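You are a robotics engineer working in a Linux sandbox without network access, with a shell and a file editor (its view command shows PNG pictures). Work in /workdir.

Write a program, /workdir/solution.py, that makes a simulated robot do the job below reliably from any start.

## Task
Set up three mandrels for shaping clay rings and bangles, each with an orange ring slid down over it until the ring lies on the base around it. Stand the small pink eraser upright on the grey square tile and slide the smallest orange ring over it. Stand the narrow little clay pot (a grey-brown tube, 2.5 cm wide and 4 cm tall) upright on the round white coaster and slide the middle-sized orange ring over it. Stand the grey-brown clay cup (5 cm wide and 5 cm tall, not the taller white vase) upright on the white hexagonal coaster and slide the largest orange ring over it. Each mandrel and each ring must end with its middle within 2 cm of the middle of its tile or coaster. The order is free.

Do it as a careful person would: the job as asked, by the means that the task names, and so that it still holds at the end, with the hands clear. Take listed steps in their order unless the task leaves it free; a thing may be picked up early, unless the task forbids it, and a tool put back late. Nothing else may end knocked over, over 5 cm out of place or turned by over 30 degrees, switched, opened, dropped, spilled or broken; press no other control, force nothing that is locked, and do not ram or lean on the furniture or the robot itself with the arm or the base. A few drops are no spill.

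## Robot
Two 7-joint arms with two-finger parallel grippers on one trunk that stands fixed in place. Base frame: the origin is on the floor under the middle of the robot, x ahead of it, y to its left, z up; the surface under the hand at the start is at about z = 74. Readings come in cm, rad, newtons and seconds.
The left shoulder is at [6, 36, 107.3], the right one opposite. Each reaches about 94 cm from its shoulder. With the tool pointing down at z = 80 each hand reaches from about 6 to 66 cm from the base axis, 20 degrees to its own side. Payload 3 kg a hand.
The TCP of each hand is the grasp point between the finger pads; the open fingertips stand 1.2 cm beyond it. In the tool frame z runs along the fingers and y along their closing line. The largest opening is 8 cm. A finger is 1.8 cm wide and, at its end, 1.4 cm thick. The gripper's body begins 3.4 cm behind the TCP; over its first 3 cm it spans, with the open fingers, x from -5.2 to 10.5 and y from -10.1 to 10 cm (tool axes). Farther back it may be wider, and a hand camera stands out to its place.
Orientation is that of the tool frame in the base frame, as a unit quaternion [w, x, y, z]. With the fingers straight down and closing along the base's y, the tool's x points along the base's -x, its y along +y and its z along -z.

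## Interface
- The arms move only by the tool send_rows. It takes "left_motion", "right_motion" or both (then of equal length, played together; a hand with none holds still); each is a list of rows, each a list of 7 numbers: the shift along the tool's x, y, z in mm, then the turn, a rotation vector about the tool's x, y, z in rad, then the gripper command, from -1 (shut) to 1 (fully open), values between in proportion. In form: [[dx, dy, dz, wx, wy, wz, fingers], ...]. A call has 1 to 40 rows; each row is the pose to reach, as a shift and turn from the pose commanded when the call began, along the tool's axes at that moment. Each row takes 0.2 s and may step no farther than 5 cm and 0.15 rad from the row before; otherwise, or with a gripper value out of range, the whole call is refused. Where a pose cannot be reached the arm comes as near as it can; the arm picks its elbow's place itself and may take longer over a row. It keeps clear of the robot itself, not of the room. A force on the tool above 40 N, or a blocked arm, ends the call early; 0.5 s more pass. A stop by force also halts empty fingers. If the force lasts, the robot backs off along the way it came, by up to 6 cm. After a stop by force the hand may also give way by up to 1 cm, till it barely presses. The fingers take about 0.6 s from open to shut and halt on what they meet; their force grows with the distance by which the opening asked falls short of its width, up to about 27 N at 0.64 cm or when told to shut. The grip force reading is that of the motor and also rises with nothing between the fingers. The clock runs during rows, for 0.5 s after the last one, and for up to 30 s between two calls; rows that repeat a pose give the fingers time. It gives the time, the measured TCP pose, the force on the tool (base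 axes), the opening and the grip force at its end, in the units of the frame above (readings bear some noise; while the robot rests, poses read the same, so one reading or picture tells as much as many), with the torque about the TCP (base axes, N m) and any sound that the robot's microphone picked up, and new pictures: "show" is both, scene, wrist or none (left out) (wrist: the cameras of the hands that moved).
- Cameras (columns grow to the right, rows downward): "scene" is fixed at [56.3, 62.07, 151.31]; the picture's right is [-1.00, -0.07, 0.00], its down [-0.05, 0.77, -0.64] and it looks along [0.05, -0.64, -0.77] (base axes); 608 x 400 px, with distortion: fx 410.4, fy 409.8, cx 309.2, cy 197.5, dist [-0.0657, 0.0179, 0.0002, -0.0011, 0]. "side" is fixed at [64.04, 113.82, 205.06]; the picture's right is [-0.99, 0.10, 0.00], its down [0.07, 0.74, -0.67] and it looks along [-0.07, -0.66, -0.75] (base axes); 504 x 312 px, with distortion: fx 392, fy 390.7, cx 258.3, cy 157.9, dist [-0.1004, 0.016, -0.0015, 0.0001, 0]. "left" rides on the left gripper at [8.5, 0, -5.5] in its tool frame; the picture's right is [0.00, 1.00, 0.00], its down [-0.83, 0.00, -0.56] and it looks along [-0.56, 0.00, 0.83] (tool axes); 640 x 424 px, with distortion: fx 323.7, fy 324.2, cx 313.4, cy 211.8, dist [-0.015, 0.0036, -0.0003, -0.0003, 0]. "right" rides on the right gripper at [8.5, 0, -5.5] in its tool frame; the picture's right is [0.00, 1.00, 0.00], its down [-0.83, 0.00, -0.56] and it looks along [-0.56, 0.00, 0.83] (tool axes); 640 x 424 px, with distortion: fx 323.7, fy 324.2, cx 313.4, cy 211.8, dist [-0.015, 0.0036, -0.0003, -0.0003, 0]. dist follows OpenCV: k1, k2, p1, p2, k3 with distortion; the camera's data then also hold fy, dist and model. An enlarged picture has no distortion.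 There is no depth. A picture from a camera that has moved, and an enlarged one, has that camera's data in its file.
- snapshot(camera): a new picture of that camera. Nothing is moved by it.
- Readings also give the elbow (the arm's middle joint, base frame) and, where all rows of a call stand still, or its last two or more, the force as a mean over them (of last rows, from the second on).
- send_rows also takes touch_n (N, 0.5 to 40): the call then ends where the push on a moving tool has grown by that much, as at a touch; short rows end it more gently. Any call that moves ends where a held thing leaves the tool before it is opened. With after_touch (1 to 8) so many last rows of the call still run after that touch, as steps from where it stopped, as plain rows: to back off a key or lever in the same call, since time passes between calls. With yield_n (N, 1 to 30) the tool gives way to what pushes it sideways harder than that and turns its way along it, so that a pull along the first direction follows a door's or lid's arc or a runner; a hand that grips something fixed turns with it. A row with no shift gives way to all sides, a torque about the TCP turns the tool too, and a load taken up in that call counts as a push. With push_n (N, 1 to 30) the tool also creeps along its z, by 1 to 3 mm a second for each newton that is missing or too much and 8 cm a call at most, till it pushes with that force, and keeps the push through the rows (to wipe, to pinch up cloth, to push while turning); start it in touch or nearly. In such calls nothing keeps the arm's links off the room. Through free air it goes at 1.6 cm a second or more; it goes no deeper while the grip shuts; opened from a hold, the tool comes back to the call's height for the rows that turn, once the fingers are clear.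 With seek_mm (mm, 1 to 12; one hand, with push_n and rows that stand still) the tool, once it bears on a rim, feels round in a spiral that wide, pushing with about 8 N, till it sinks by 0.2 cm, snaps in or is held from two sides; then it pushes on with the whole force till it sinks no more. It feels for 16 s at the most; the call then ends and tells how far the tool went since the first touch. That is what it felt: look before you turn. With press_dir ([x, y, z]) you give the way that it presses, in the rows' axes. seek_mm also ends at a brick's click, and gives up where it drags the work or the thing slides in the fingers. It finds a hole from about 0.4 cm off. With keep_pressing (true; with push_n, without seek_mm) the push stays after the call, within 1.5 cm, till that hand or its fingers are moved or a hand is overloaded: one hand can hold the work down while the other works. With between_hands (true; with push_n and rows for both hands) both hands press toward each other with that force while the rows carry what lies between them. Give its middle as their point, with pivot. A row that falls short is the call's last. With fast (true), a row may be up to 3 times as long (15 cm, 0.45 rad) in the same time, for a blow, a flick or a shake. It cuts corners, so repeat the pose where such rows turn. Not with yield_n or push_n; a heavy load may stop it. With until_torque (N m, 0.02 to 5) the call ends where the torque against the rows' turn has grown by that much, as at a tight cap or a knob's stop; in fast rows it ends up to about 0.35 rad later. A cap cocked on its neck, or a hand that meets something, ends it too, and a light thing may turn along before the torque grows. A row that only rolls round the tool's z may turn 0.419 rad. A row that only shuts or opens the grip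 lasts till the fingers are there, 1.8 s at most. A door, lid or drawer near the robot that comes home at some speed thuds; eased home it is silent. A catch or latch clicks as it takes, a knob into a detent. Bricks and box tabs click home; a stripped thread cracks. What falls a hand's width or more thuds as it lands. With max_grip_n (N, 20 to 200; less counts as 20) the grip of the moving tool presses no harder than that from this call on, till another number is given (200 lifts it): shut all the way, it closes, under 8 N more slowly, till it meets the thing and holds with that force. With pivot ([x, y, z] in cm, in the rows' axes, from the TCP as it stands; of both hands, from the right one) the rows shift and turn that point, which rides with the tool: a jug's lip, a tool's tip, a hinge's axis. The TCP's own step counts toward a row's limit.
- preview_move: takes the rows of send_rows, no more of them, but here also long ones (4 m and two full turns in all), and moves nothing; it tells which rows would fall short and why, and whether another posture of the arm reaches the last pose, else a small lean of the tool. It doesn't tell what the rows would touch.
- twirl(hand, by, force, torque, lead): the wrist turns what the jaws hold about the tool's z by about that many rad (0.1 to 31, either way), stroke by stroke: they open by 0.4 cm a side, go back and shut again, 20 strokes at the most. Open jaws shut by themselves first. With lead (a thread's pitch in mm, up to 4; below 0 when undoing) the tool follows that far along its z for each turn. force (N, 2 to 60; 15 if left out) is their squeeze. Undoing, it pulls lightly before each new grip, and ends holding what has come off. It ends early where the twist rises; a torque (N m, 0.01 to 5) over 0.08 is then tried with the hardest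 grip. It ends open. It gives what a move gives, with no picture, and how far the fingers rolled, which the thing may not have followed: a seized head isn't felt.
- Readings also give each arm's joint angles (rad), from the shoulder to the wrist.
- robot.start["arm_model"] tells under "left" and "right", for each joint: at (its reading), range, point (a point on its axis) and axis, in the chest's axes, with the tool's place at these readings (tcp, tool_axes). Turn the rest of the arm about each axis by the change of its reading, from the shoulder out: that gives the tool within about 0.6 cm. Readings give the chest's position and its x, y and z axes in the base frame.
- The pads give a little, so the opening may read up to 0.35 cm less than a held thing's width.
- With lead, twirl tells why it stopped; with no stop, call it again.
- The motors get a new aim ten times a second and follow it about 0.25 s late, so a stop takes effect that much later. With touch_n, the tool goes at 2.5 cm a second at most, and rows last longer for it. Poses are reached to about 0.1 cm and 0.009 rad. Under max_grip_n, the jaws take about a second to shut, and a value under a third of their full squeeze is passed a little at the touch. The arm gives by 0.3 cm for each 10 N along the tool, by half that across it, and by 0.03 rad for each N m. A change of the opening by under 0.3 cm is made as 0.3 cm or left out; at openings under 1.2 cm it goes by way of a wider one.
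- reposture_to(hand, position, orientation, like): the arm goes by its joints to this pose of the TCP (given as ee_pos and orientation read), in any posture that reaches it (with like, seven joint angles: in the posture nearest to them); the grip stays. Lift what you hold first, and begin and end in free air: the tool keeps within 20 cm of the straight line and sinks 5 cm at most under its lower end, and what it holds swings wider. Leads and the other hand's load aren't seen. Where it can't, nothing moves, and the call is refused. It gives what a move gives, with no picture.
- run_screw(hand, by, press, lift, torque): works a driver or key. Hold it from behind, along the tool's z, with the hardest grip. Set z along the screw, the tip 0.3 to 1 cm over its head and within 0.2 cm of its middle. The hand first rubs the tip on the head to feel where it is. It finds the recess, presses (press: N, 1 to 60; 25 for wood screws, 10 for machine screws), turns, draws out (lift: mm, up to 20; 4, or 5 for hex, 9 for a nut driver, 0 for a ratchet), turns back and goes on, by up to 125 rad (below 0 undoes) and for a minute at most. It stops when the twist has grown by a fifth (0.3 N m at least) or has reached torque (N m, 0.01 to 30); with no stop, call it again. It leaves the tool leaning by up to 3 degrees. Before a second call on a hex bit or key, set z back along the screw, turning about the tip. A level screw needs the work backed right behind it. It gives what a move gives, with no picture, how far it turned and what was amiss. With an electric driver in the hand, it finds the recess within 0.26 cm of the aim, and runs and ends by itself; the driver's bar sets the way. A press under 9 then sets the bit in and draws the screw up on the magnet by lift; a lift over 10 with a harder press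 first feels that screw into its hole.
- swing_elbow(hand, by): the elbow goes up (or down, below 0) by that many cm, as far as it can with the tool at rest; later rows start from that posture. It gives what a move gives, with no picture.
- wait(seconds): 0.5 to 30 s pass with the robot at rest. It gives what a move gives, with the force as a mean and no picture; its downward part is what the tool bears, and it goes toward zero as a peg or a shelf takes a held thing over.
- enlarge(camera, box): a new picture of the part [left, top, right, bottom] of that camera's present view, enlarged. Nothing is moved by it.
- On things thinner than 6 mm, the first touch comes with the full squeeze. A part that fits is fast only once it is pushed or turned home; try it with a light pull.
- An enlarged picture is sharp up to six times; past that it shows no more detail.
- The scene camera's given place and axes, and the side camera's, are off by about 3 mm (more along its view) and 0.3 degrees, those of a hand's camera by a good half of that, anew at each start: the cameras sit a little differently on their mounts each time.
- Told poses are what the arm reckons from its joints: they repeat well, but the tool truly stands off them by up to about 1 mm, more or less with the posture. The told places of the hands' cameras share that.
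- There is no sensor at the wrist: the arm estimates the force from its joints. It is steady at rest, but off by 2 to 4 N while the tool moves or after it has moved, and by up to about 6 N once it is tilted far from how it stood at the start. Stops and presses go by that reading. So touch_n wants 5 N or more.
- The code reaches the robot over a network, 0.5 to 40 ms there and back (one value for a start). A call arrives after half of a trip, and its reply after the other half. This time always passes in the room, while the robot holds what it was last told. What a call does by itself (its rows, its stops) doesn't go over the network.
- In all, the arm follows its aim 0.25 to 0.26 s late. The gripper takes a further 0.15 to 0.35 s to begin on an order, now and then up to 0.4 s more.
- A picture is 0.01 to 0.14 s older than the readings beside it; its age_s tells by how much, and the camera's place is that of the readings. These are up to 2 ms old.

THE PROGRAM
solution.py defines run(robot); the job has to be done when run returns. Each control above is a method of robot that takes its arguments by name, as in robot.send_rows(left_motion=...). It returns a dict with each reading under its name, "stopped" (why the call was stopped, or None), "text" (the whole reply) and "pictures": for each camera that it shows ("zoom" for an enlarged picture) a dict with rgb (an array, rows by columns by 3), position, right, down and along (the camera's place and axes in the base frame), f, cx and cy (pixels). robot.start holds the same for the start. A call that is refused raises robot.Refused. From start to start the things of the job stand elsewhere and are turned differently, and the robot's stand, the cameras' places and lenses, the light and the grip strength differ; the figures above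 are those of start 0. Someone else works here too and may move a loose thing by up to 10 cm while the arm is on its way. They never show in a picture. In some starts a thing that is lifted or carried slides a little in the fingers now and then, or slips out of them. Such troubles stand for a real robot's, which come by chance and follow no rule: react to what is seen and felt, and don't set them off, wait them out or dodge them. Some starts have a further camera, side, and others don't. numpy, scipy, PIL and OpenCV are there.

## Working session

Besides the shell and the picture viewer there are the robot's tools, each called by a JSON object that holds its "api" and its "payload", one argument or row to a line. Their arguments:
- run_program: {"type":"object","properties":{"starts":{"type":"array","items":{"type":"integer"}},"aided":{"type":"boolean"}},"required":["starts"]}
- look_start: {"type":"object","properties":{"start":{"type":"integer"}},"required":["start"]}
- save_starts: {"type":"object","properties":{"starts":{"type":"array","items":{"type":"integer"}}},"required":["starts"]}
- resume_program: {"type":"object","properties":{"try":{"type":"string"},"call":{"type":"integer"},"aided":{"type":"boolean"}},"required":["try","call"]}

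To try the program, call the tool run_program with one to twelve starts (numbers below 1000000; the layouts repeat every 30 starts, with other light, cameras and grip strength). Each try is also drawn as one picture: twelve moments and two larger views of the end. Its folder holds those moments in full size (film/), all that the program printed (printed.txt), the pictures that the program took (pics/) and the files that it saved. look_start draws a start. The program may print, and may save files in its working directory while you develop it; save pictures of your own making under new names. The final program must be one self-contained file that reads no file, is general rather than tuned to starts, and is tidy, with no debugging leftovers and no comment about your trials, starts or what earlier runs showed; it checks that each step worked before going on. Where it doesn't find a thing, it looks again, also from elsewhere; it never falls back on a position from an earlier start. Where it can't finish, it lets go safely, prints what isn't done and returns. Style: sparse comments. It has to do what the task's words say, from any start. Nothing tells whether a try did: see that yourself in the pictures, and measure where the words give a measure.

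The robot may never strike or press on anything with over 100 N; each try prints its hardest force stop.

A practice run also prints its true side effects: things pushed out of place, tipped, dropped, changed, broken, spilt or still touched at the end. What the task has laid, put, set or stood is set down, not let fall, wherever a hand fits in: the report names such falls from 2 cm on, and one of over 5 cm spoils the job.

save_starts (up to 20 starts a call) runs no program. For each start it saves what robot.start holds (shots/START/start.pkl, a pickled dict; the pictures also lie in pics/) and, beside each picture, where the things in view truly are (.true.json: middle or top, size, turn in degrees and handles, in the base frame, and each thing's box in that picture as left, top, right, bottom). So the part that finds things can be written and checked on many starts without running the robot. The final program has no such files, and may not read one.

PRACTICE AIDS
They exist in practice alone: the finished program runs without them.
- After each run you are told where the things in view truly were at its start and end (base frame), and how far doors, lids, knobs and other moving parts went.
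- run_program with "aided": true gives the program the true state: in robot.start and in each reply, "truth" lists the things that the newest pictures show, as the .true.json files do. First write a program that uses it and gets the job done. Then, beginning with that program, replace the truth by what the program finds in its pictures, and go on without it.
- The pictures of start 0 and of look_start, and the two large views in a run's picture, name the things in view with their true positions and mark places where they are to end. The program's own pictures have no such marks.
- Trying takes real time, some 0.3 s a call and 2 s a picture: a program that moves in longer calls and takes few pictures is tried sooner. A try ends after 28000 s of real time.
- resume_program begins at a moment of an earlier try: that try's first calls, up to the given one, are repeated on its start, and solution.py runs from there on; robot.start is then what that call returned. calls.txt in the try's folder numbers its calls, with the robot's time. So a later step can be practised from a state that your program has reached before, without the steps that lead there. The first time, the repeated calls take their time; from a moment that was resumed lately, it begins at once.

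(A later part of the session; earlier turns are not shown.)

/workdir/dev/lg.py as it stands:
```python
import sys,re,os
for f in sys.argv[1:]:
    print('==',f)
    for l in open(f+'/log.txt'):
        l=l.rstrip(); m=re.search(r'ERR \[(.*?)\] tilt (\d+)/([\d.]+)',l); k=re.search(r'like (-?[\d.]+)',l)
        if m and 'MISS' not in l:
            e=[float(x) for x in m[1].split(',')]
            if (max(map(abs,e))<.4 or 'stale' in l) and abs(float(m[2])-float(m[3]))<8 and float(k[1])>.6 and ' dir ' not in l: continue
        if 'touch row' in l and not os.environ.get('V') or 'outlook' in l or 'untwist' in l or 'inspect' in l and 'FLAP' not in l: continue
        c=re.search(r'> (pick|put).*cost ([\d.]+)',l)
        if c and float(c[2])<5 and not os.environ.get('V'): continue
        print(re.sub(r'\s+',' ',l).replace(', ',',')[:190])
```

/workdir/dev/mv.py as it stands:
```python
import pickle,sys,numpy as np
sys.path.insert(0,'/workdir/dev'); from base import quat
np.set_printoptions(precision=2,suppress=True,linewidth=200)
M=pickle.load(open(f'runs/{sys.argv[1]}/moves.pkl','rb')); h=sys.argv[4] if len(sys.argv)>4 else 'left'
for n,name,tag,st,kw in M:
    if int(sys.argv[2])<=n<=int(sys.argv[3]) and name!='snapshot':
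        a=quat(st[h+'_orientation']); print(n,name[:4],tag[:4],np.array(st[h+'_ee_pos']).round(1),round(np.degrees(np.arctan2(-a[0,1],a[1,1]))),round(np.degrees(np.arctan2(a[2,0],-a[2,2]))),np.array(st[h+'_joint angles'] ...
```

{"api": "run_program", "payload": {
  "starts": [536,560,561,564],
  "aided": true
}}

```text
start 536: the program ran to its end; ended at 752 s after 420 calls; force stops 0; side effects: none; picture: runs/034_start536/film.png
truly, at the start (base frame, cm): pink eraser middle [39.5, -7.9, 75.2], turned -90.0 degrees; damp clay tile middle [52.5, 1.0, 74.3], turned -90.0 degrees; small shaping ring middle [61.0, 20.0, 75.0], turned -90.0 degrees; tall clay pot middle [32.3, 19.0, 76.1], turned -90.0 degrees; round clay coaster middle [48.0, 10.5, 74.3], turned -90.0 degrees; medium shaping ring middle [61.0, 28.0, 75.0], turned -90.0 degrees; damp clay cup middle [26.0, -1.0, 76.6], turned -90.0 degrees; hexagonal clay coaster middle [58.0, 10.0, 74.3], turned -90.0 degrees; large shaping ring middle [59.0, 37.0, 75.0], turned -90.0 degrees; near side flap middle [48.9, -12.6, 87.1], turned to 78.0 degrees (shut -90.0, open 78.0); back end flap middle [64.2, -21.1, 88.3], turned to 48.0 degrees (shut -90.0, open 48.0); far side flap middle [50.8, -30.7, 89.4], turned to 26.0 degrees (shut -90.0, open 26.0); packing paper middle [58.7, -24.2, 81.2], its own corners [[58.0, -18.4, 74.4], [56.1, -27.9, 74.4], [56.1, -28.0, 85.9], [58.5, -18.2, 86.8]], 11% lying open; front end flap middle [36.8, -24.1, 89.2], turned to 22.0 degrees (shut -90.0, open 22.0); cardboard box middle [49.9, -22.7, 80.2], turned -84.0 degrees; clay pack middle [51.1, -22.5, 77.4], turned -83.0 degrees
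truly, at the end (base frame, cm): pink eraser middle [52.7, 1.3, 75.9], turned -80.0 degrees; damp clay tile middle [52.6, 1.0, 74.3], turned -90.0 degrees; small shaping ring middle [52.8, 1.1, 75.7], turned -131.0 degrees; tall clay pot middle [47.0, 10.9, 76.7], turned 62.0 degrees; round clay coaster middle [46.4, 10.6, 74.3], turned -86.0 degrees; medium shaping ring middle [46.6, 10.8, 75.7], turned -135.0 degrees; damp clay cup middle [58.2, 10.7, 77.2], turned -102.0 degrees; hexagonal clay coaster middle [58.0, 10.0, 74.3], turned -90.0 degrees; large shaping ring middle [58.2, 10.8, 75.7], turned -119.0 degrees; art brush middle [59.0, 75.6, 86.6], turned -72.0 degrees; art brush middle [60.0, 76.3, 86.6], turned -40.0 degrees; art brush middle [60.5, 77.9, 86.6], turned 8.0 degrees; art brush middle [59.8, 79.0, 86.4], turned 5.0 degrees; rubber stamp middle [50.5, 54.5, 77.7], turned -80.0 degrees; ink pad middle [53.4, 65.5, 74.7], turned -90.0 degrees; brush jar middle [58.3, 77.6, 81.5], turned -90.0 degrees
truly, parts that move: near side flap turns from -90 (shut) to 78 (open) degrees: 78 at the start, 78 to 78 on the way, 78 at the end; back end flap turns from -90 (shut) to 48 (open) degrees: 48 at the start, 48 to 48 on the way, 48 at the end; far side flap turns from -90 (shut) to 26 (open) degrees: 26 at the start, 26 to 26 on the way, 26 at the end; front end flap turns from -90 (shut) to 22 (open) degrees: 22 at the start, 22 to 22 on the way, 22 at the end
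Trying again: injected.
Trying again: injected.
Trying again: injected.
Trying again: injected.
Trying again: the round coaster is not where it was.
Trying again: injected.
Trying again: the clay cup is not where it was.

start 560: the program ran to its end; ended at 646 s after 400 calls; force stops 0; side effects: none; picture: runs/034_start560/film.png
truly, at the start (base frame, cm): pink eraser middle [31.0, -2.7, 75.2], turned 154.0 degrees; damp clay tile middle [66.9, -9.2, 74.3], turned 136.0 degrees; small shaping ring middle [71.0, 15.0, 75.0], turned -90.0 degrees; tall clay pot middle [45.8, 11.8, 76.1], turned -176.0 degrees; round clay coaster middle [61.3, 2.3, 74.3], turned -23.0 degrees; medium shaping ring middle [69.2, 24.4, 75.0], turned -103.0 degrees; damp clay cup middle [36.0, -6.0, 76.6], turned -90.0 degrees; hexagonal clay coaster middle [71.7, 6.3, 74.3], turned 105.0 degrees; large shaping ring middle [69.0, 32.0, 75.0], turned -90.0 degrees; near side flap middle [58.9, -17.6, 87.1], turned to 78.0 degrees (shut -90.0, open 78.0); front end flap middle [46.8, -29.1, 89.2], turned to 22.0 degrees (shut -90.0, open 22.0); far side flap middle [60.8, -35.7, 89.4], turned to 26.0 degrees (shut -90.0, open 26.0); back end flap middle [74.2, -26.0, 88.3], turned to 48.0 degrees (shut -90.0, open 48.0); cardboard box middle [59.9, -27.7, 80.2], turned -84.0 degrees; packing paper middle [68.7, -29.2, 81.2], its own corners [[68.0, -23.4, 74.4], [66.1, -32.9, 74.4], [66.1, -33.0, 85.9], [68.5, -23.2, 86.8]], 11% lying open; clay pack middle [61.1, -27.5, 77.4], turned -83.0 degrees
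truly, at the end (base frame, cm): pink eraser middle [67.0, -9.0, 75.9], turned 173.0 degrees; damp clay tile middle [66.9, -9.2, 74.3], turned 136.0 degrees; small shaping ring middle [67.1, -9.3, 75.7], turned -150.0 degrees; tall clay pot middle [61.3, 2.3, 76.7], turned -60.0 degrees; round clay coaster middle [61.4, 2.3, 74.3], turned -23.0 degrees; medium shaping ring middle [61.3, 2.3, 75.7], turned -103.0 degrees; damp clay cup middle [71.5, 6.4, 77.2], turned -63.0 degrees; hexagonal clay coaster middle [71.7, 6.3, 74.3], turned 105.0 degrees; large shaping ring middle [71.5, 6.5, 75.7], turned -89.0 degrees; art brush middle [69.0, 70.7, 86.6], turned -72.0 degrees; art brush middle [70.0, 71.3, 86.6], turned -40.0 degrees; art brush middle [70.5, 73.0, 86.6], turned 8.0 degrees; care card middle [51.5, 59.0, 74.0], its own corners [[44.9, 55.7, 74.0], [57.6, 54.8, 74.0], [58.1, 62.3, 74.0], [45.4, 63.2, 74.0]], 100% lying open; far side flap middle [60.8, -35.7, 89.4], turned to 26.0 degrees (shut -90.0, open 26.0); pink sponge middle [50.0, 48.5, 75.6]; rubber stamp middle [60.5, 49.5, 77.7], turned -80.0 degrees
truly, parts that move: near side flap turns from -90 (shut) to 78 (open) degrees: 78 at the start, 78 to 78 on the way, 78 at the end; front end flap turns from -90 (shut) to 22 (open) degrees: 22 at the start, 22 to 22 on the way, 22 at the end; far side flap turns from -90 (shut) to 26 (open) degrees: 26 at the start, 26 to 26 on the way, 26 at the end; back end flap turns from -90 (shut) to 48 (open) degrees: 48 at the start, 48 to 48 on the way, 48 at the end
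Trying again: the pink eraser is not where it was.
Trying again: injected.
Trying again: injected.
Trying again: injected.
Trying again: injected.
Trying again: the clay cup is not where it was.
Trying again: injected.

start 561: the program ran to its end; ended at 759 s after 462 calls; force stops 0; side effects: carton front end was changed; picture: runs/034_start561/film.png
truly, at the start (base frame, cm): pink eraser middle [35.6, -34.1, 75.2], turned -32.0 degrees; damp clay tile middle [61.4, -12.2, 74.3], turned -163.0 degrees; small shaping ring middle [66.0, 10.0, 75.0], turned -90.0 degrees; tall clay pot middle [40.8, 9.3, 76.1], turned -76.0 degrees; round clay coaster middle [53.3, -2.2, 74.3], turned 179.0 degrees; medium shaping ring middle [66.7, 16.3, 75.0], turned 28.0 degrees; damp clay cup middle [31.0, -11.0, 76.6], turned -90.0 degrees; hexagonal clay coaster middle [66.0, -0.7, 74.3], turned -127.0 degrees; large shaping ring middle [64.0, 27.0, 75.0], turned -90.0 degrees; near side flap middle [53.9, -22.6, 87.1], turned to 78.0 degrees (shut -90.0, open 78.0); front end flap middle [41.8, -34.1, 89.2], turned to 22.0 degrees (shut -90.0, open 22.0); far side flap middle [55.8, -40.7, 89.4], turned to 26.0 degrees (shut -90.0, open 26.0); back end flap middle [69.2, -31.1, 88.3], turned to 48.0 degrees (shut -90.0, open 48.0); cardboard box middle [54.9, -32.7, 80.2], turned -84.0 degrees; clay pack middle [47.8, -33.5, 77.4], turned -85.0 degrees; packing paper middle [63.7, -34.2, 81.2], its own corners [[63.0, -28.4, 74.4], [61.1, -37.9, 74.4], [61.1, -38.0, 85.9], [63.5, -28.2, 86.8]], 11% lying open
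truly, at the end (base frame, cm): pink eraser middle [61.4, -11.8, 75.9], turned -143.0 degrees; damp clay tile middle [61.4, -12.3, 74.3], turned -163.0 degrees; small shaping ring middle [61.4, -11.9, 75.7], turned 120.0 degrees; tall clay pot middle [53.0, -1.7, 76.7], turned -169.0 degrees; round clay coaster middle [53.3, -2.3, 74.3], turned 179.0 degrees; medium shaping ring middle [52.6, -0.9, 75.7], turned -2.0 degrees; damp clay cup middle [66.2, -0.4, 77.2], turned 173.0 degrees; hexagonal clay coaster middle [66.0, -0.7, 74.3], turned -127.0 degrees; large shaping ring middle [66.2, -0.4, 75.7], turned -89.0 degrees; art brush middle [64.0, 65.6, 86.6], turned -72.0 degrees; art brush middle [65.0, 66.3, 86.6], turned -40.0 degrees; art brush middle [64.8, 69.0, 86.4], turned 5.0 degrees; art brush middle [65.5, 67.9, 86.6], turned 8.0 degrees; far side flap middle [55.8, -40.7, 89.4], turned to 26.0 degrees (shut -90.0, open 26.0); brush jar middle [63.3, 67.6, 81.5], turned -90.0 degrees; wooden modelling spatula middle [46.5, 63.3, 74.2], turned 0.0 degrees
truly, parts that move: near side flap turns from -90 (shut) to 78 (open) degrees: 78 at the start, 78 to 78 on the way, 78 at the end; front end flap turns from -90 (shut) to 22 (open) degrees: 22 at the start, -3.8 to 22 on the way, -3.8 at the end; far side flap turns from -90 (shut) to 26 (open) degrees: 26 at the start, 26 to 26 on the way, 26 at the end; back end flap turns from -90 (shut) to 48 (open) degrees: 48 at the start, 48 to 48 on the way, 48 at the end; ink pad lid turns from 0 (shut) to 180 (open) degrees: 180 at the start, 180 to 180 on the way, 180 at the end
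Trying again: the hand was stopped on its way.
Trying again: injected.
Trying again: injected.
Trying again: injected.
Trying again: the hand was stopped on its way.
Trying again: injected.
Trying again: injected.
Trying again: the clay cup is not where it was.

start 564: the program ran to its end; ended at 666 s after 436 calls; force stops 0; side effects: none; picture: runs/034_start564/film.png
truly, at the start (base frame, cm): pink eraser middle [21.6, -17.8, 75.2], turned -86.0 degrees; damp clay tile middle [51.2, -9.8, 74.3], turned 11.0 degrees; small shaping ring middle [57.8, 14.5, 75.0], turned -87.0 degrees; tall clay pot middle [32.2, 14.0, 76.1], turned -90.0 degrees; round clay coaster middle [48.0, 5.5, 74.3], turned -90.0 degrees; medium shaping ring middle [50.3, 39.1, 75.0], turned -177.0 degrees; damp clay cup middle [26.0, -6.0, 76.6], turned -90.0 degrees; hexagonal clay coaster middle [58.0, 5.0, 74.3], turned -90.0 degrees; large shaping ring middle [59.0, 32.0, 75.0], turned -90.0 degrees; near side flap middle [48.9, -17.6, 87.1], turned to 78.0 degrees (shut -90.0, open 78.0); ball stylus middle [47.1, 29.2, 74.5], turned -61.0 degrees; rubber stamp middle [50.5, 49.5, 77.7], turned -80.0 degrees; maroon paint brush middle [58.1, 44.9, 74.5], turned 96.0 degrees; pink sponge middle [40.0, 48.5, 75.6]; sandpaper middle [47.8, 21.9, 74.5], its own corners [[42.7, 27.5, 74.8], [44.0, 12.2, 74.0], [55.7, 17.8, 74.2], [50.3, 31.6, 75.5]], 100% lying open; front end flap middle [36.8, -29.1, 89.2], turned to 22.0 degrees (shut -90.0, open 22.0)
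truly, at the end (base frame, cm): pink eraser middle [51.2, -9.4, 75.9], turned -110.0 degrees; damp clay tile middle [51.2, -9.8, 74.3], turned 11.0 degrees; small shaping ring middle [51.1, -9.5, 75.7], turned -97.0 degrees; tall clay pot middle [48.0, 5.5, 76.7], turned -167.0 degrees; round clay coaster middle [48.0, 5.5, 74.3], turned -90.0 degrees; medium shaping ring middle [48.0, 5.5, 75.7], turned -97.0 degrees; damp clay cup middle [58.0, 5.0, 77.2], turned -75.0 degrees; hexagonal clay coaster middle [58.0, 5.0, 74.3], turned -90.0 degrees; large shaping ring middle [58.0, 5.1, 75.7], turned -130.0 degrees; art brush middle [59.0, 70.7, 86.6], turned -72.0 degrees; art brush middle [60.0, 71.3, 86.6], turned -40.0 degrees; art brush middle [60.5, 73.0, 86.6], turned 8.0 degrees; art brush middle [59.8, 74.0, 86.4], turned 5.0 degrees; brush jar middle [58.3, 72.6, 81.5], turned -90.0 degrees; far side flap middle [50.8, -35.7, 89.4], turned to 26.0 degrees (shut -90.0, open 26.0); ink pad middle [53.4, 60.5, 74.7], turned -90.0 degrees
truly, parts that move: near side flap turns from -90 (shut) to 78 (open) degrees: 78 at the start, 78 to 78 on the way, 78 at the end; front end flap turns from -90 (shut) to 22 (open) degrees: 22 at the start, 22 to 22 on the way, 22 at the end; far side flap turns from -90 (shut) to 26 (open) degrees: 26 at the start, 26 to 26 on the way, 26 at the end; back end flap turns from -90 (shut) to 48 (open) degrees: 48 at the start, 48 to 48 on the way, 48 at the end
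Trying again: injected.
Trying again: injected.
Trying again: injected.
Trying again: injected.
Trying again: injected.
```

```bash
cd /workdir; V=1 python3 dev/lg.py runs/034_start561 2>/dev/null | head -60; grep -n "stopped" runs/034_start561/log.txt | cut -c1-330
```

```text
== runs/034_start561
[0 0s] > survey
[38 34s] > pick eraser left [35.32,-33.83,75.87,-30.0,-24.0] aside 3 cost 14.0
[51 87s] send_rows pick {} stopped in row 4 (left hand): the held thing left the tool; the commanded pose is now the measured one
[51 87s] PRINT Trying again: the hand was stopped on its way.
[51 87s] > look_round [32.83,-32.65,77.55,-29.97,-24.13]
[61 105s] > unwind right
[70 116s] > unwind right
[79 135s] FLAP front end flap 22.0 11.7 look_round ('right',[29.85,-37.7,84.99],[-0.178,-0.216,0.134,2.971,0.01,0.768,-0.063])
[79 135s] > pick eraser left [33.42,-32.89,75.88,20.0,-17.0] aside 0 cost 14.4
[79 135s] > unwind right
[94 171s] FLAP front end flap 11.7 -3.8 pick ('left',[33.44,-32.93,82.84],[1.019,0.955,0.339,1.279,-0.677,1.051,1.946])
[99 178s] load [0.14,-0.02,0.69] up -17 w 1.41 like 0.35 ERR [0.02,0.01,-0.1] tilt 0/0
[100 179s] INJECT eraser [47.5 -8.9] 60
[109 196s] PRINT Trying again: injected.
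[109 196s] > look_round [47.89,-8.55,81.23,40.12,42.98]
[117 204s] find eraser 3 eraser@[48.03,-8.26,74.88] ax[0.75,0.67,-0.01] like 1.00 ERR [-0.07,-0.06,0.08] tilt 91/90 dir 42/-49.0
[117 204s] > pick eraser left [48.28,-8.03,75.67,41.76,42.0] aside 0 cost 4.7
[120 211s] find eraser 1 eraser@[48.05,-8.24,74.88] ax[0.75,0.67,-0.01] like 0.97 ERR [-0.05,-0.04,0.08] tilt 91/90 dir 42/-49.0
[122 215s] find eraser 1 eraser@[48.04,-8.26,74.88] ax[0.77,0.64,-0.01] like 0.95 ERR [-0.06,-0.06,0.08] tilt 91/90 dir 40/-49.0
[125 219s] load [-0.28,0.07,0.86] up -49 w 1.43 like 0.57 ERR [-0.06,0.04,0.08] tilt 91/90 dir 42/-48.0
[126 220s] > put goal(tile,None,[0.0,0.0]) left [61.18,-11.26,76.55,-80.0,-38.0] aside 0 cost 6.9
[134 232s] find tile 1 tile@[61.32,-12.1,74.35] like 0.37 ERR [-0.08,0.1,0.05] tilt 0/0
[142 241s] > pick small left [65.93,9.97,75.85,30.0,-9.0] aside 0 cost 1.4
[154 259s] > put goal(tile,eraser,[0.0,0.0]) left [61.46,-12.01,76.49,-120.0,-8.5] aside 0 cost 1.5
[164 275s] touch row 12 13
[168 278s] > pick pot left [40.76,9.36,77.2,-100.0,0.0] aside 0 cost 0.6
[178 292s] INJECT pot [44.6 5. ] 48
[185 305s] PRINT Trying again: injected.
[185 305s] > look_round [45.32,4.43,82.5,-40.21,48.25]
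[192 312s] find pot 3 None MISS
[201 326s] find pot 3 pot@[45.56,4.1,75.27] ax[0.77,-0.64,0.04] like 0.84 ERR [-0.04,0.0,-0.03] tilt 88/89 dir -40/49.0
[201 326s] > pick pot left [46.42,3.4,75.67,-39.55,42.0] aside 0 cost 4.4
[206 339s] find pot 1 pot@[45.56,4.05,75.27] ax[0.77,-0.64,0.04] like 0.72 ERR [-0.04,-0.05,-0.03] tilt 88/89 dir -40/49.0
[208 342s] find pot 1 pot@[45.53,4.06,75.27] ax[0.76,-0.65,0.04] like 0.79 ERR [-0.07,-0.04,-0.03] tilt 88/89 dir -40/49.0
[211 347s] load [0.55,0.01,1.07] up -46 w 2.42 like 0.69 ERR [-0.07,-0.04,-0.03] tilt 88/89 dir -40/48.0
[212 348s] INJECT pot [48.1 1.8] 48
[218 358s] PRINT Trying again: injected.
[218 358s] > look_round [48.5,1.45,82.72,-40.13,2.83]
[225 365s] find pot 3 pot@[49.07,0.75,75.39] ax[0.73,-0.67,0.1] like 0.79 ERR [-0.03,-0.05,-0.21] tilt 84/78 dir -43/29.0
[225 365s] > pick pot left [49.88,0.0,75.74,-42.66,42.0] aside 0 cost 6.3
[227 372s] find pot 1 pot@[49.01,0.84,75.39] ax[0.72,-0.69,0.1] like 0.97 ERR [-0.09,0.04,-0.21] tilt 84/78 dir -44/29.0
[229 376s] find pot 1 pot@[48.98,0.83,75.39] ax[0.72,-0.69,0.1] like 0.83 ERR [-0.12,0.03,-0.21] tilt 84/78 dir -44/29.0
[232 380s] load [0.62,0.05,0.99] up -42 w 2.44 like 0.87 ERR [-0.12,0.03,-0.21] tilt 84/78 dir -43/28.0
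[233 381s] > put goal(round,None,[0.0,0.0]) left [53.24,-2.05,77.92,-110.0,-38.0] aside 0 cost 2.9
[236 387s] send_rows put {} stopped in row 6 (left hand): the held thing left the tool; the commanded pose is now the measured one
[236 387s] PRINT Trying again: the hand was stopped on its way.
[236 387s] > look_round [53.27,-2.04,82.46,-109.62,-37.86]
[243 395s] find pot 3 pot@[54.95,-12.88,75.21] ax[-0.81,0.58,-0.01] like 0.80 ERR [0.05,-0.08,0.01] tilt 90/88 dir 145/-126.0
[243 395s] > pick pot right [54.01,-12.22,75.64,144.57,50.0] aside 3 cost 8.0
[254 422s] find pot 1 pot@[54.81,-12.69,75.21] ax[-0.81,0.58,-0.01] like 0.88 ERR [-0.09,0.11,0.01] tilt 90/88 dir 144/-126.0
[256 426s] find pot 1 pot@[54.98,-12.82,75.21] ax[-0.82,0.58,-0.01] like 0.68 ERR [0.08,-0.02,0.01] tilt 90/88 dir 145/-126.0
[259 432s] load [0.36,-0.03,1.11] up -38 w 2.39 like 0.78 ERR [-0.05,0.13,0.01] tilt 88/87 dir 145/-124.0
[260 433s] > put goal(round,None,[0.0,0.0]) right [53.24,-2.55,77.88,90.0,-34.0] aside 0 cost 2.5
[266 441s] find round 1 round@[53.28,-2.01,74.35] like 0.46 ERR [-0.02,0.19,0.05] tilt 0/0
[270 447s] touch row 6 6
[274 450s] > pick middle left [66.71,16.29,75.85,-10.0,0.0] aside 0 cost 0.7
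[290 477s] > put goal(round,pot,[0.0,0.0]) left [53.3,-2.2,76.58,-40.0,0.0] aside 0 cost 0.0
[299 491s] touch row 18 18
[303 495s] > pick cup left [31.03,-10.91,78.05,-80.0,0.0] aside 0 cost 0.8
15:[51 87s] send_rows pick {} stopped in row 4 (left hand): the held thing left the tool; the commanded pose is now the measured one
16:[51 87s] PRINT Trying again: the hand was stopped on its way.
93:[236 387s] send_rows put {} stopped in row 6 (left hand): the held thing left the tool; the commanded pose is now the measured one
94:[236 387s] PRINT Trying again: the hand was stopped on its way.
```

View /workdir/runs/034_start561/film.png

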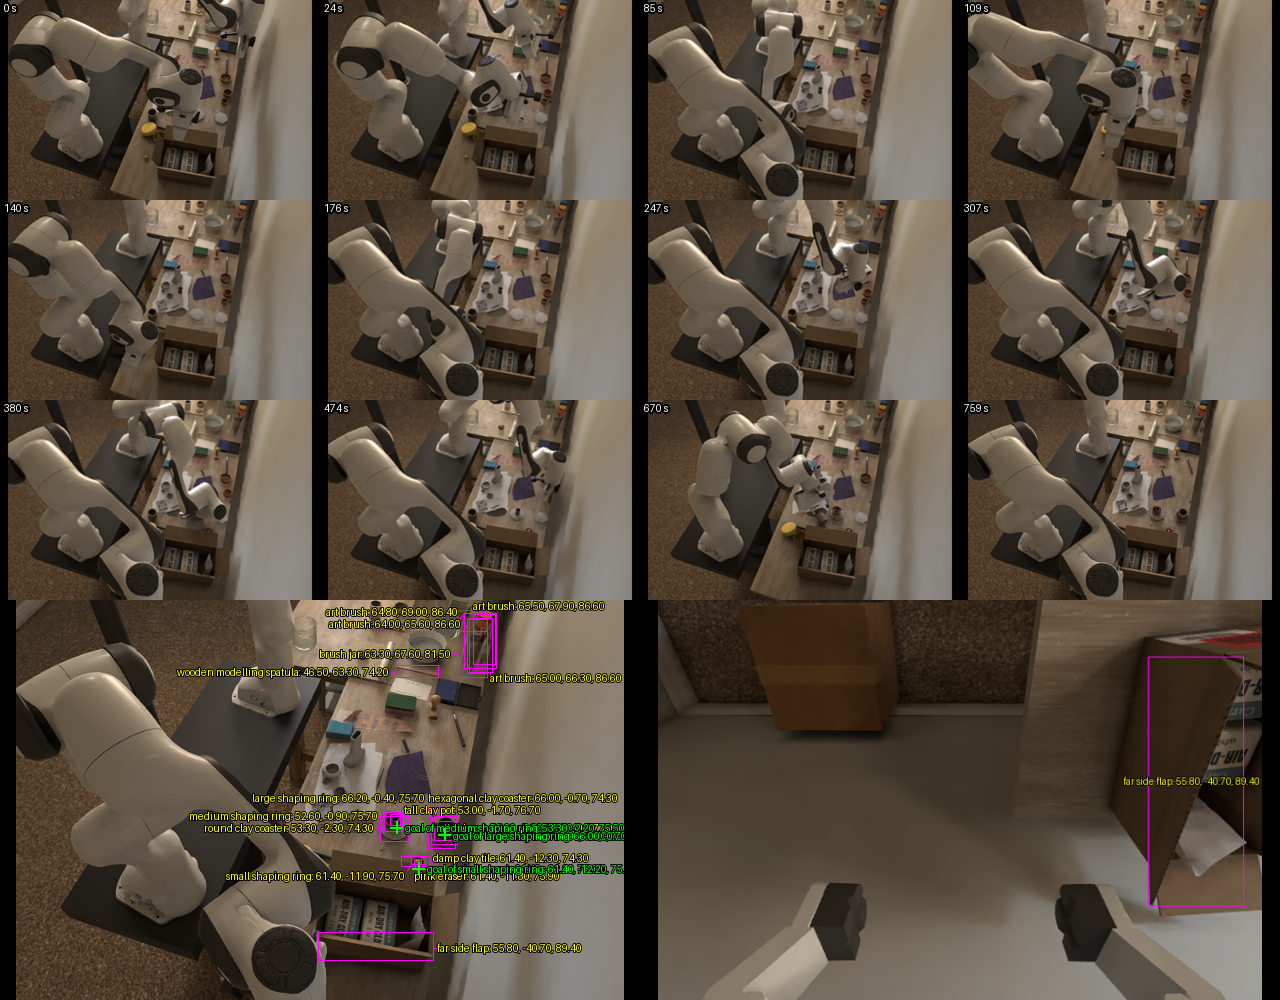

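```bash
cd /workdir; sed -n 1,45p runs/034_start561/log.txt | cut -c1-220; python3 dev/mv.py 034_start561 52 90 right
```

```text
[0 0s] > survey
[38 34s]    find large 18 large@[64.01, 26.94, 75.0] like 1.00 ERR [0.01, -0.06, 0.0] tilt 0/0
[38 34s]    find middle 18 middle@[66.71, 16.29, 75.0] like 1.05 ERR [0.01, -0.01, 0.0] tilt 0/0
[38 34s]    find small 18 small@[65.97, 9.99, 75.0] like 1.03 ERR [-0.03, -0.01, 0.0] tilt 0/0
[38 34s]    find cup 18 cup@[31.03, -10.91, 76.5] like 1.09 ERR [0.03, 0.09, -0.1] tilt 0/1
[38 34s]    find pot 18 pot@[40.76, 9.36, 75.97] like 1.24 ERR [-0.04, 0.06, -0.12] tilt 0/0
[38 34s]    find eraser 18 eraser@[35.44, -33.9, 75.2] like 1.02 ERR [-0.16, 0.2, 0.0] tilt 0/0
[38 34s]    find hex 18 hex@[66.03, -0.57, 74.35] like 1.08 ERR [0.03, 0.13, 0.05] tilt 0/0
[38 34s]    find round 18 round@[53.25, -2.05, 74.35] like 1.09 ERR [-0.05, 0.15, 0.05] tilt 0/0
[38 34s]    find tile 18 tile@[61.38, -12.0, 74.35] like 1.05 ERR [-0.02, 0.2, 0.05] tilt 0/0
[38 34s] > pick eraser left [35.32, -33.83, 75.87, -30.0, -24.0] aside 3 cost 14.0
[45 76s]    find eraser 1 eraser@[35.53, -34.12, 75.2] like 0.86 ERR [-0.07, -0.02, 0.0] tilt 0/0
[47 78s]    find eraser 1 eraser@[35.6, -34.18, 75.2] like 0.91 ERR [0.0, -0.08, 0.0] tilt 0/0
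[50 85s]    load [0.02, 0.02, 0.61] up -24 w 1.39 like 0.75  ERR [0.11, -0.08, 0.07] tilt 0/0
[51 87s] send_rows pick {} stopped in row 4 (left hand): the held thing left the tool; the commanded pose is now the measured one
[51 87s] PRINT Trying again: the hand was stopped on its way.
[51 87s] > look_round [32.83, -32.65, 77.55, -29.97, -24.13]
[51 87s]    outlook (left, right) -> (right, [35.83, -32.65, 97.0, 0.0, 22.0])
[61 105s]    outlook (right) -> (right, [29.83, -27.65, 85.0, 0.0, 22.0])
[61 105s] > unwind right
[70 116s]    outlook (right) -> (right, [29.83, -37.65, 85.0, 0.0, 22.0])
[70 116s] > unwind right
[79 135s] FLAP front end flap 22.0 11.7 look_round ('right', [29.85, -37.7, 84.99], [-0.178, -0.216, 0.134, 2.971, 0.01, 0.768, -0.063])
[79 135s]    find eraser 3 eraser@[33.51, -32.85, 75.2] like 1.04 ERR [-0.09, 0.05, 0.0] tilt 0/0
[79 135s] > pick eraser left [33.42, -32.89, 75.88, 20.0, -17.0] aside 0 cost 14.4
[79 135s] > unwind right
[94 171s] FLAP front end flap 11.7 -3.8 pick ('left', [33.44, -32.93, 82.84], [1.019, 0.955, 0.339, 1.279, -0.677, 1.051, 1.946])
[94 171s]    find eraser 1 eraser@[33.59, -32.95, 75.2] like 0.78 ERR [-0.01, -0.05, 0.0] tilt 0/0
[96 173s]    find eraser 1 eraser@[33.62, -32.99, 75.2] like 0.74 ERR [0.02, -0.09, 0.0] tilt 0/0
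[99 178s]    load [0.14, -0.02, 0.69] up -17 w 1.41 like 0.35  ERR [0.02, 0.01, -0.1] tilt 0/0
[100 179s] INJECT eraser [47.5 -8.9] 60
[109 196s] PRINT Trying again: injected.
[109 196s] > look_round [47.89, -8.55, 81.23, 40.12, 42.98]
[109 196s]    outlook (left, right) -> (left, [50.89, -8.55, 85.0, 60.0, 22.0])
[112 199s]    outlook (left) -> (left, [44.89, -3.55, 85.0, 60.0, 22.0])
[114 201s]    outlook (left) -> (left, [44.89, -13.55, 90.0, 60.0, 22.0])
[117 204s]    find eraser 3 eraser@[48.03, -8.26, 74.88] ax[0.75, 0.67, -0.01] like 1.00 ERR [-0.07, -0.06, 0.08] tilt 91/90 dir 42/-49.0
[117 204s] > pick eraser left [48.28, -8.03, 75.67, 41.76, 42.0] aside 0 cost 4.7
[120 211s]    find eraser 1 eraser@[48.05, -8.24, 74.88] ax[0.75, 0.67, -0.01] like 0.97 ERR [-0.05, -0.04, 0.08] tilt 91/90 dir 42/-49.0
[122 215s]    find eraser 1 eraser@[48.04, -8.26, 74.88] ax[0.77, 0.64, -0.01] like 0.95 ERR [-0.06, -0.06, 0.08] tilt 91/90 dir 40/-49.0
[125 219s]    load [-0.28, 0.07, 0.86] up -49 w 1.43 like 0.57  ERR [-0.06, 0.04, 0.08] tilt 91/90 dir 42/-48.0
[126 220s] > put goal(tile,None,[0.0, 0.0]) left [61.18, -11.26, 76.55, -80.0, -38.0] aside 0 cost 6.9
[134 232s]    load [-0.19, 0.01, 1.01] up -49 w 1.41 like 0.96  ERR [0.04, -0.02, 0.05] tilt 11/10
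[134 232s]    find tile 1 tile@[61.32, -12.1, 74.35] like 0.37 ERR [-0.08, 0.1, 0.05] tilt 0/0
[136 234s]    load [-0.19, 0.01, 1.01] up -49 w 1.41 like 0.88  ERR [-0.07, 0.07, 0.05] tilt 11/10
52 send look [ 48.  -62.  108.1] 0 0 [-0.3  -0.17 -0.24  2.23 -0.05  1.07 -0.52] [0. 2. 0.] 8.0
53 send look [ 48.  -62.  108.1] 0 0 [-0.3  -0.17 -0.24  2.23 -0.05  1.07 -0.52] [0. 0. 1.] 8.0
54 send look [ 48.  -62.  108.1] 0 0 [-0.3  -0.17 -0.24  2.23 -0.05  1.07 -0.52] [-0. -0.  0.] 8.0
55 send look [ 48.1 -62.  108.1] 0 0 [-0.3  -0.17 -0.24  2.23 -0.05  1.07 -0.52] [-1. -1.  0.] 8.0
56 send look [ 48.  -62.  108.1] 0 0 [-0.3  -0.17 -0.24  2.23 -0.05  1.07 -0.52] [-0.  1.  1.] 8.0
57 send look [ 48.  -62.  108.1] 0 0 [-0.3  -0.17 -0.24  2.23 -0.05  1.07 -0.52] [-0.  0. -0.] 8.0
58 repo look [ 48.  -62.  108.1] 0 0 [-0.3  -0.17 -0.24  2.23 -0.05  1.07 -0.52] [1. 1. 1.] 8.0
59 send look [ 39.2 -40.7 104.5] 0 22 [-0.14 -0.38  0.02  2.49 -0.04  1.41 -0.1 ] [-0.  1.  1.] 8.0
60 send look [ 35.8 -32.6  97. ] 0 22 [-0.04 -0.39  0.13  2.71  0.08  1.2   0.03] [ 1.  0. -0.] 8.0
62 repo unwi [ 36.  -32.6 101.6] 1 13 [-0.02 -0.58  0.13  2.73  0.08  1.2   0.03] [ 1.  0. -1.] 8.0
63 repo unwi [ 35.7 -32.7 106.1] 0 3 [-0.02 -0.77  0.12  2.77  0.08  1.2   0.03] [ 2. -0.  1.] 8.0
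64 repo unwi [ 43.  -34.3 109. ] 1 3 [-0.05 -0.54  0.08  2.54  0.05  1.19 -0.02] [1. 0. 2.] 8.0
65 repo unwi [ 50.5 -37.5 110.6] 1 1 [-0.08 -0.32  0.04  2.32  0.03  1.17 -0.07] [-1.  1.  0.] 8.0
66 repo unwi [ 57.8 -41.9 110.4] 0 0 [-0.11 -0.1   0.    2.1   0.01  1.14 -0.12] [2. 0. 0.] 8.0
67 send look [ 48.  -29.4 107. ] 0 14 [ 0.01 -0.23  0.13  2.29  0.05  1.32  0.11] [ 0.  0. -0.] 8.0
68 send look [ 32.5 -27.9  94.8] 0 21 [ 0.08 -0.44  0.17  2.82  0.17  1.12  0.13] [-0.  2. -1.] 8.0
69 send look [ 29.8 -27.7  85. ] 0 22 [ 0.11 -0.19  0.2   2.94  0.22  0.77  0.1 ] [ 1.  1. -0.] 8.0
71 repo unwi [ 31.2 -27.2 105.9] 11 -42 [ 0.83 -0.91 -0.03  2.92  2.42 -0.57 -1.98] [ 0. -1.  1.] 8.0
72 repo unwi [ 35.6 -29.3 113. ] 9 -28 [ 0.1  -1.2   0.13  2.96  0.14  0.89 -0.04] [0. 1. 1.] 8.0
73 repo unwi [ 46.1 -37.5 115.6] 5 -14 [-0.11 -0.65  0.05  2.53  0.07  1.02 -0.18] [ 1. -0.  1.] 8.0
74 repo unwi [ 55.2 -53.3 110.4] 0 0 [-0.31 -0.1  -0.03  2.1  -0.    1.14 -0.34] [0. 1. 0.] 8.0
75 send look [ 60.8 -33.6 110.3] 0 19 [-0.11  0.19  0.16  1.69 -0.02  1.59  0.06] [0. 1. 1.] 8.0
76 send look [ 50.8 -32.7 104.4] 0 22 [-0.1  -0.04  0.16  2.14  0.03  1.42  0.05] [1. 1. 1.] 8.0
77 send look [ 33.7 -36.7  94.7] 0 22 [-0.15 -0.41  0.14  2.8   0.04  1.14 -0.06] [-0.  0.  2.] 8.0
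78 send look [ 29.8 -37.7  85. ] 0 22 [-0.18 -0.22  0.13  2.97  0.01  0.77 -0.06] [-0.  1.  1.] 8.0
80 repo unwi [ 32.6 -37.9 105.8] -1 -42 [ 0.37 -0.88  0.06  2.92  2.43 -0.57 -2.24] [ 0. -0. -0.] 8.0
81 repo unwi [ 36.1 -34.6 113.1] 3 -28 [ 0.   -1.21  0.09  2.96  0.    0.89 -0.02] [ 1. -0.  1.] 8.0
82 repo unwi [ 45.9 -33.  115.7] 2 -14 [ 0.02 -0.66  0.06  2.53  0.01  1.02  0.02] [ 1. -1.  0.] 8.0
83 repo unwi [ 58.1 -32.3 110.3] 0 0 [ 0.05 -0.1   0.02  2.1   0.    1.14  0.07] [-2.  0. -1.] 8.0
84 send pick [ 51.8 -50.4 110.2] 0 0 [-0.11 -0.23 -0.18  2.24 -0.04  1.13 -0.28] [ 1.  0. -1.] 8.0
85 send pick [ 47.9 -62.  108. ] 0 0 [-0.21 -0.18 -0.33  2.24 -0.07  1.07 -0.5 ] [ 1.  0. -1.] 8.0
86 send pick [ 47.9 -62.  108. ] 0 0 [-0.21 -0.18 -0.33  2.24 -0.07  1.07 -0.5 ] [-0.  0. -0.] 8.0
87 send pick [ 47.9 -62.  108. ] 0 0 [-0.21 -0.18 -0.33  2.24 -0.07  1.07 -0.5 ] [-1.  1. -0.] 8.0
88 repo pick [ 47.9 -62.  108. ] 0 0 [-0.21 -0.18 -0.33  2.24 -0.07  1.07 -0.5 ] [ 0. -0.  1.] 8.0
89 send pick [ 47.9 -62.  108. ] 0 0 [-0.21 -0.18 -0.33  2.24 -0.07  1.07 -0.5 ] [ 0.  0. -1.] 8.0
90 repo pick [ 47.9 -62.  108. ] 0 0 [-0.21 -0.18 -0.33  2.24 -0.07  1.07 -0.5 ] [ 1. -0. -0.] 8.0
```

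```bash
cd /workdir; cat dev/off.py dev/sim.py dev/sim2.py dev/simsome.sh dev/t_room2.py | cut -c1-260
```

```text
import sys,os,pickle,time; sys.path.insert(0,'/workdir/dev')
import build
from core import *
import core
from truth import truth,offset,NAMES
from base import quat
np.set_printoptions(precision=2,suppress=True,linewidth=200)
def mkview(l):
    st=l['st'];h=l['cam']
    return View(l['pic'],l['pic']['position'],0).hide_fingers(np.array(st[h+'_ee_pos']),quat(st[h+'_orientation']),st[h+'_width'])
def true_things(s):
    T=truth(s); return {n:standing(n,T[N]['centre'],turn=np.radians(T[N]['yaw']+45*(n=='tile'))) for n,N in NAMES.items()}
def stereo_of(V,key):
    f=f'/workdir/dev/cache/{key}.pkl'
    if os.path.exists(f):
        S=Stereo.__new__(Stereo); S.views=V; S.heights=[h.astype(np.float32) for h in pickle.load(open(f,'rb'))]
    else:
        S=Stereo(V); pickle.dump([h.astype(np.float32) for h in S.heights],open(f,'wb'))
    return S
def show_room(R,things,s):
    solid=R.clutter==0
    H=np.where(solid.any(-1),(60-solid[...,::-1].argmax(-1))*.5,0)
    im=cv2.applyColorMap(np.clip(H*12+20,0,255).astype(np.uint8),cv2.COLORMAP_TURBO); im[H==0]=0; im[(H==0)&R.bare]=70
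    im=cv2.resize(im,None,fx=3,fy=3,interpolation=cv2.INTER_NEAREST)
    px=lambda p:(int((p[1]-R.corner[1])*6+1),int((p[0]-R.corner[0])*6+1))
    for t in things.values(): cv2.circle(im,px(t.centre),int(t.kind.radius*6),(255,255,255),1)
    o=offset(s); a=np.array([.994,.11]);b=np.array([-.11,.994]);p=np.array([54.1,-26.1])+o
    cv2.polylines(im,[np.array([px(p+a*i*12+b*j*6.7) for i,j in((-1,0),(-1,1),(1,1),(1,0))])],True,(0,0,0),1)
    cv2.putText(im,str(s),(5,20),0,.7,(255,255,255),2); return im
import glob
def truth_things(l):
    out={}
    for n,t in l['truth'].items():
        th=Thing(n,np.array(t['centre'],float),turning(np.radians(t['yaw']+{'tile':45,'hex':HEX0}.get(n,0))*UP))
        if not t.get('held') and t['tilt']<3:
            th.centre[2]=(74 if th.foot<74.4 else 74.7)+th.kind.height/2
        out[n]=th
    return out
HEX0=0
_logs={}
def log_of(run):
    L=pickle.load(open(run+'/log.pkl','rb'))
    for l in L:
        st=l['st']; h=l['cam']
        if h in HANDS:
            o,a=np.array(st[h+'_ee_pos']),quat(st[h+'_orientation']); l['tool']=(o,a)
            m=[k for k in L if k['cam']==h][0]; mo,ma=np.array(m['st'][h+'_ee_pos']),quat(m['st'][h+'_orientation'])
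            l['view']=View(l['pic'],o+a@((m['pic']['position']-mo)@ma),0); l['view'].hide_fingers(o,a,st[h+'_width'])
    return [l for l in L if 'view' in l]
def draw(thing,view,others=(),size=200,col=(0,255,0)):
    o=Outline(thing,view,list(others)); c=view.project(thing.centre); r=max(np.ptp(view.project(np.vstack([thing.circle(*s) for s in thing.kind.profile])),axis=0).max()*.7,14); k=size/2/r
    im=cv2.warpAffine(view.rgb[...,::-1],np.array([[k,0,size/2-k*c[0]],[0,k,size/2-k*c[1]]]),(size,size),flags=cv2.INTER_CUBIC)
    im=np.clip(im*(120/max(im.mean(),1)),0,255).astype(np.uint8)
    for p,w,cue in o.parts:
        for q in (view.project(p+thing.centre)-c)*k+size/2: cv2.circle(im,(int(q[0]),int(q[1])),1,col,-1)
    return im
def sheet(ims,f,n=9):
    ims=list(ims)
    while len(ims)%n: ims.append(ims[0]*0)
    cv2.imwrite(f,np.vstack([np.hstack(ims[i:i+n]) for i in range(0,len(ims),n)]))
import copy
def calibrate(L):
    for h in HANDS:
        S=[l for l in L[2:20] if l['cam']==h]; l=S[-1]
        m=copy.copy(l['view']); m.log=np.mean([k['view'].log for k in S],0); m.free=np.ones_like(m.free); m.cue_maps={}
        d=pad_shift(m,*l['tool'],np.mean([k['st'][h+'_width'] for k in S]))@l['tool'][1]
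        wood=np.median(np.log([k['pic']['rgb'][:300:5,::5]+10. for k in S])@TINT,(0,1,2))
        for k in L:
            if k['cam']==h: k['view'].eye=k['view'].eye+k['tool'][1]@d; k['view'].wood=wood; k['d']=d
    return L
RUNS=sorted(glob.glob('/workdir/runs/009_start*')+glob.glob('/workdir/runs/010_start*'))
seed_of=lambda run:int(run.split('start')[-1])
def entry(run,n,L=None):
    L=L or pickle.load(open(run+'/log.pkl','rb'))
    l=[l for l in L if l.get('n',0)<=n][-1]; st=l['st']; h=l['cam']; o,a=np.array(st[h+'_ee_pos']),quat(st[h+'_orientation']); l['tool']=(o,a)
    v=View(l['pic'],o+a@l['mount'],l['wood']); v.hide_fingers(o,a,st[h+'_width']); l['view']=v
    return l
def survey_views(run):
    L=pickle.load(open(run+'/log.pkl','rb')); S=L[2:20]
    for l in S:
        k=[k for k in L[20:] if k['cam']==l['cam'] and np.any(k['wood'])]
        if k: l['mount'],l['wood']=k[0]['mount'],k[0]['wood']
        else: l['wood']=np.median(np.log([k['pic']['rgb'][:300:5,::5]+10. for k in S if k['cam']==l['cam']])@TINT,(0,1,2))
    return [entry(run,l['n'],L)['view'] for l in S],truth_things(S[-1])
from t_plan import *
import core
def fol(arm,q,P,R):
    q=q[None].copy(); place,axes,piv,hin=arm.forward(q); out=[]
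    for p,r in zip(P,R):
      for _ in range(2):
        tw=np.cross(axes,r[None],axis=1).sum(2)/2; err=np.hstack([(p-place)/30,tw])
        M=np.concatenate([np.cross(hin,place[:,None]-piv)/30,hin],2)
        for _ in range(2):
            n=q+(M@np.linalg.solve(np.swapaxes(M,1,2)@M+1e-3*np.eye(6),err[...,None]))[...,0]; out_=(n[0]<arm.limits[:,0])|(n[0]>arm.limits[:,1])
            if not out_.any(): break
            M[0,out_]=0
        q=np.clip(n,*arm.limits.T)
        place,axes,piv,hin=arm.forward(q)
      out.append(q[0])
    return np.array(out)
class Robot:
    Refused=ValueError
    def __init__(s,seed):
        s.start=pickle.load(open(f'shots/{seed%30}/start.pkl','rb')); st=s.start
        s.arms={h:Arm(st['arm_model'][h],np.array(st['chest position']),np.array(st['chest axes'])) for h in HANDS}
        s.q={h:np.array(st[h+'_joint angles']) for h in HANDS}; s.w=dict.fromkeys(HANDS,8.); s.t=0; s.rec=[]; s.job=None; s.nrep=0; s.dev=0
    def read(s):
        r={'stopped':None}
        for h in HANDS:
            p,a,_,_=s.arms[h].forward(s.q[h][None]); r[h+'_ee_pos']=p[0]; r[h+'_orientation']=np.roll(Rotation.from_matrix(a[0]).as_quat(),1); r[h+'_joint angles']=s.q[h]; r[h+'_width']=s.w[h]
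        return r
    def send_rows(s,**kw):
        for h in HANDS:
            if h+'_motion' in kw:
                rows=np.array(kw[h+'_motion']); d=np.diff(np.vstack([np.zeros(7),rows]),axis=0); assert np.linalg.norm(d[:,:3],axis=1).max()<=50 and len(rows)<=40
                p,a,_,_=s.arms[h].forward(s.q[h][None]); Q=fol(s.arms[h],s.q[h],p+rows[:,:3]@a[0].T/10,a[0]@turning(rows[:,3:6])); s.q[h]=Q[-1]; L=s.arms[h].limits
                sl=np.minimum(Q-L[:,0],L[:,1]-Q); s.rec.append((h,sl.min(),sl.min(0).argmin(),abs(Q[:,2]).max(),Q))
                s.w[h]=(rows[-1,6]+1)*4
                if s.w[h]==0: s.w[h]=2*KINDS[s.job.name].radius
        s.t+=len(rows)*.2+.5; return s.read()
    def reposture_to(s,hand,position,orientation,like):
        s.t+=1.1; q=s.q[hand]; A=s.arms[hand]
        if abs(q[1])>.1 or np.linalg.norm(A.forward(q[None])[0][0]-position)>.5:
            n=fol(A,np.array(like),[np.array(position)]*2,[quat(orientation)]*2)[-1]; s.q[hand]=n; s.nrep+=1; Q=np.linspace(q,n,6); sl=np.minimum(Q-A.limits[:,0],A.limits[:,1]-Q); s.rec.append((hand,sl.min(),sl.min(0).argmin(),abs(Q[:,2]).max(),Q))
            s.dev=max(s.dev,np.linalg.norm(A.forward((q+n)[None]/2)[0][0]-position))
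        return s.read()
def real_room(s):
    run=sorted(glob.glob(f'runs/*_start{s}/log.pkl'))[-1][:-8]; V,T=survey_views(run); S=stereo_of(V,'r'+run[5:]); E=70+offset(s)[0]; P=S.points(E-44)
    return Room(E,S,P,find_carton(P),T.values())
class Sim(Job):
    def survey(s):
        s.body.state.update(s.body.robot.read()); s.sweep(); s.things.update(true_things(s.seed%30)); s.planner=Planner(real_room(s.seed) if s.seed>=300 else moved_room(s.seed),s.body,s.things,s.failed); s.surveys+=1
    def look(s): return None
    def sight(s,n,v): return np.zeros(3)
    def review(s,n,c): pass
    def look_down(s,spot,offs,turn=0):
        for o in offs: h,p=s.planner.outlook(HANDS,spot,o,turn,None); s.travel(h,p[None])
    def pick(s,n,r):
        s.name=n; P=s.planner; P.clear_of(n); s.txt=f'{n:7}{r.hand:6}pick {r.cost:5.1f} yaw {r.poses[0,3]:4.0f} t {r.poses[0,4]:3.0f} {gaps(P,r,s.things[n].relative(r.poses[0,:3],tool_axes(r.poses[0])))}'; s.c=r.cost; s.k=len(s.body.robot.rec); Job.pick(s,n,r)
    def put(s,goal,r):
        P=s.planner; P.clear_of(s.load.name,goal.base,goal.mandrel); g=gaps(P,r,s.load); Job.put(s,goal,r); R=s.body.robot.rec[s.k:]; w=min(R,key=lambda x:x[1]); q3=max(x[3] for x in R)
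        if s.c+r.cost>float(os.environ.get('C',11)) or w[1]<.12 or q3>1.3 or VERB: print(f'{s.seed:2}',s.txt,f'| put {r.cost:5.1f} yaw {r.poses[0,3]:4.0f} t {r.poses[0,4]:3.0f}',g,goal.base,goal.spot,f'slack {w[1]:.2f} j{w[2]+1} q3 {q3:.1f}')
VERB=os.environ.get('V')
Body.shoot=lambda s,h,p=None:Shot(h,p,*s.tool(h),s.width(h))
def sim(seed):
    R=Robot(seed); J=Sim(R); R.job=J; J.seed=seed; J.order=[]; J.edge=70+offset(seed)[0]; t=time.time(); J.do()
    w=min(R.rec,key=lambda x:x[1]); print(seed,*J.order,f'sim {R.t:.0f}s cpu {time.time()-t:.0f}s rep {R.nrep} dev {R.dev:.1f} slack {w[1]:.2f} j{w[2]+1} q3 {max(x[3] for x in R.rec):.1f}',flush=True); return J
if __name__=='__main__':
    for s in sys.argv[1:]: sim(int(s))
from sim import *
J=sim(int(sys.argv[1])); R=J.body.robot
for i,(h,sl,j,q3,Q) in enumerate(R.rec):
    if sl<.1 or q3>1.3:
        for q in Q[::4]:
            p,a,_,_=R.arms[h].forward(q[None]); print(i,h,p[0].round(),round(np.degrees(np.arctan2(-a[0,0,1],a[0,1,1]))),round(upright_tilt(a[0,2])),q)
        if i>28+int(sys.argv[2]): break
cd /workdir; python3 dev/build.py; (python3 dev/sim.py $1 > /tmp/a.txt 2>&1 & python3 dev/sim.py $2 > /tmp/b.txt 2>&1; wait); cat /tmp/a.txt /tmp/b.txt | sed 's/  */ /g' | cut -c1-170
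from off import *
ims=[]
for run in sys.argv[1:]:
    run='runs/'+run; V,T=survey_views(run); s=seed_of(run); S=stereo_of(V,'r'+run[5:]); E=70+offset(s)[0]; P=S.points(E-44); c=find_carton(P)
    R=Room(E,S,P,c,T.values()); im=show_room(R,T,s); m=cv2.resize((abs(R.clutter[...,8]-.7)<1e-3).astype(np.uint8),None,fx=3,fy=3,interpolation=cv2.INTER_NEAREST)
    cv2.drawContours(im,cv2.findContours(m,cv2.RETR_LIST,cv2.CHAIN_APPROX_NONE)[0],-1,(255,0,255),1)
    for p in ((32.4,-4.4),(36.1,-1.3)): p=p+offset(s); cv2.circle(im,(int((p[1]-R.corner[1])*6+1),int((p[0]-R.corner[0])*6+1)),2,(0,255,0),-1)
    ims.append(im[50:350,110:720])
sheet(ims,'dev/m1.png',2)
```

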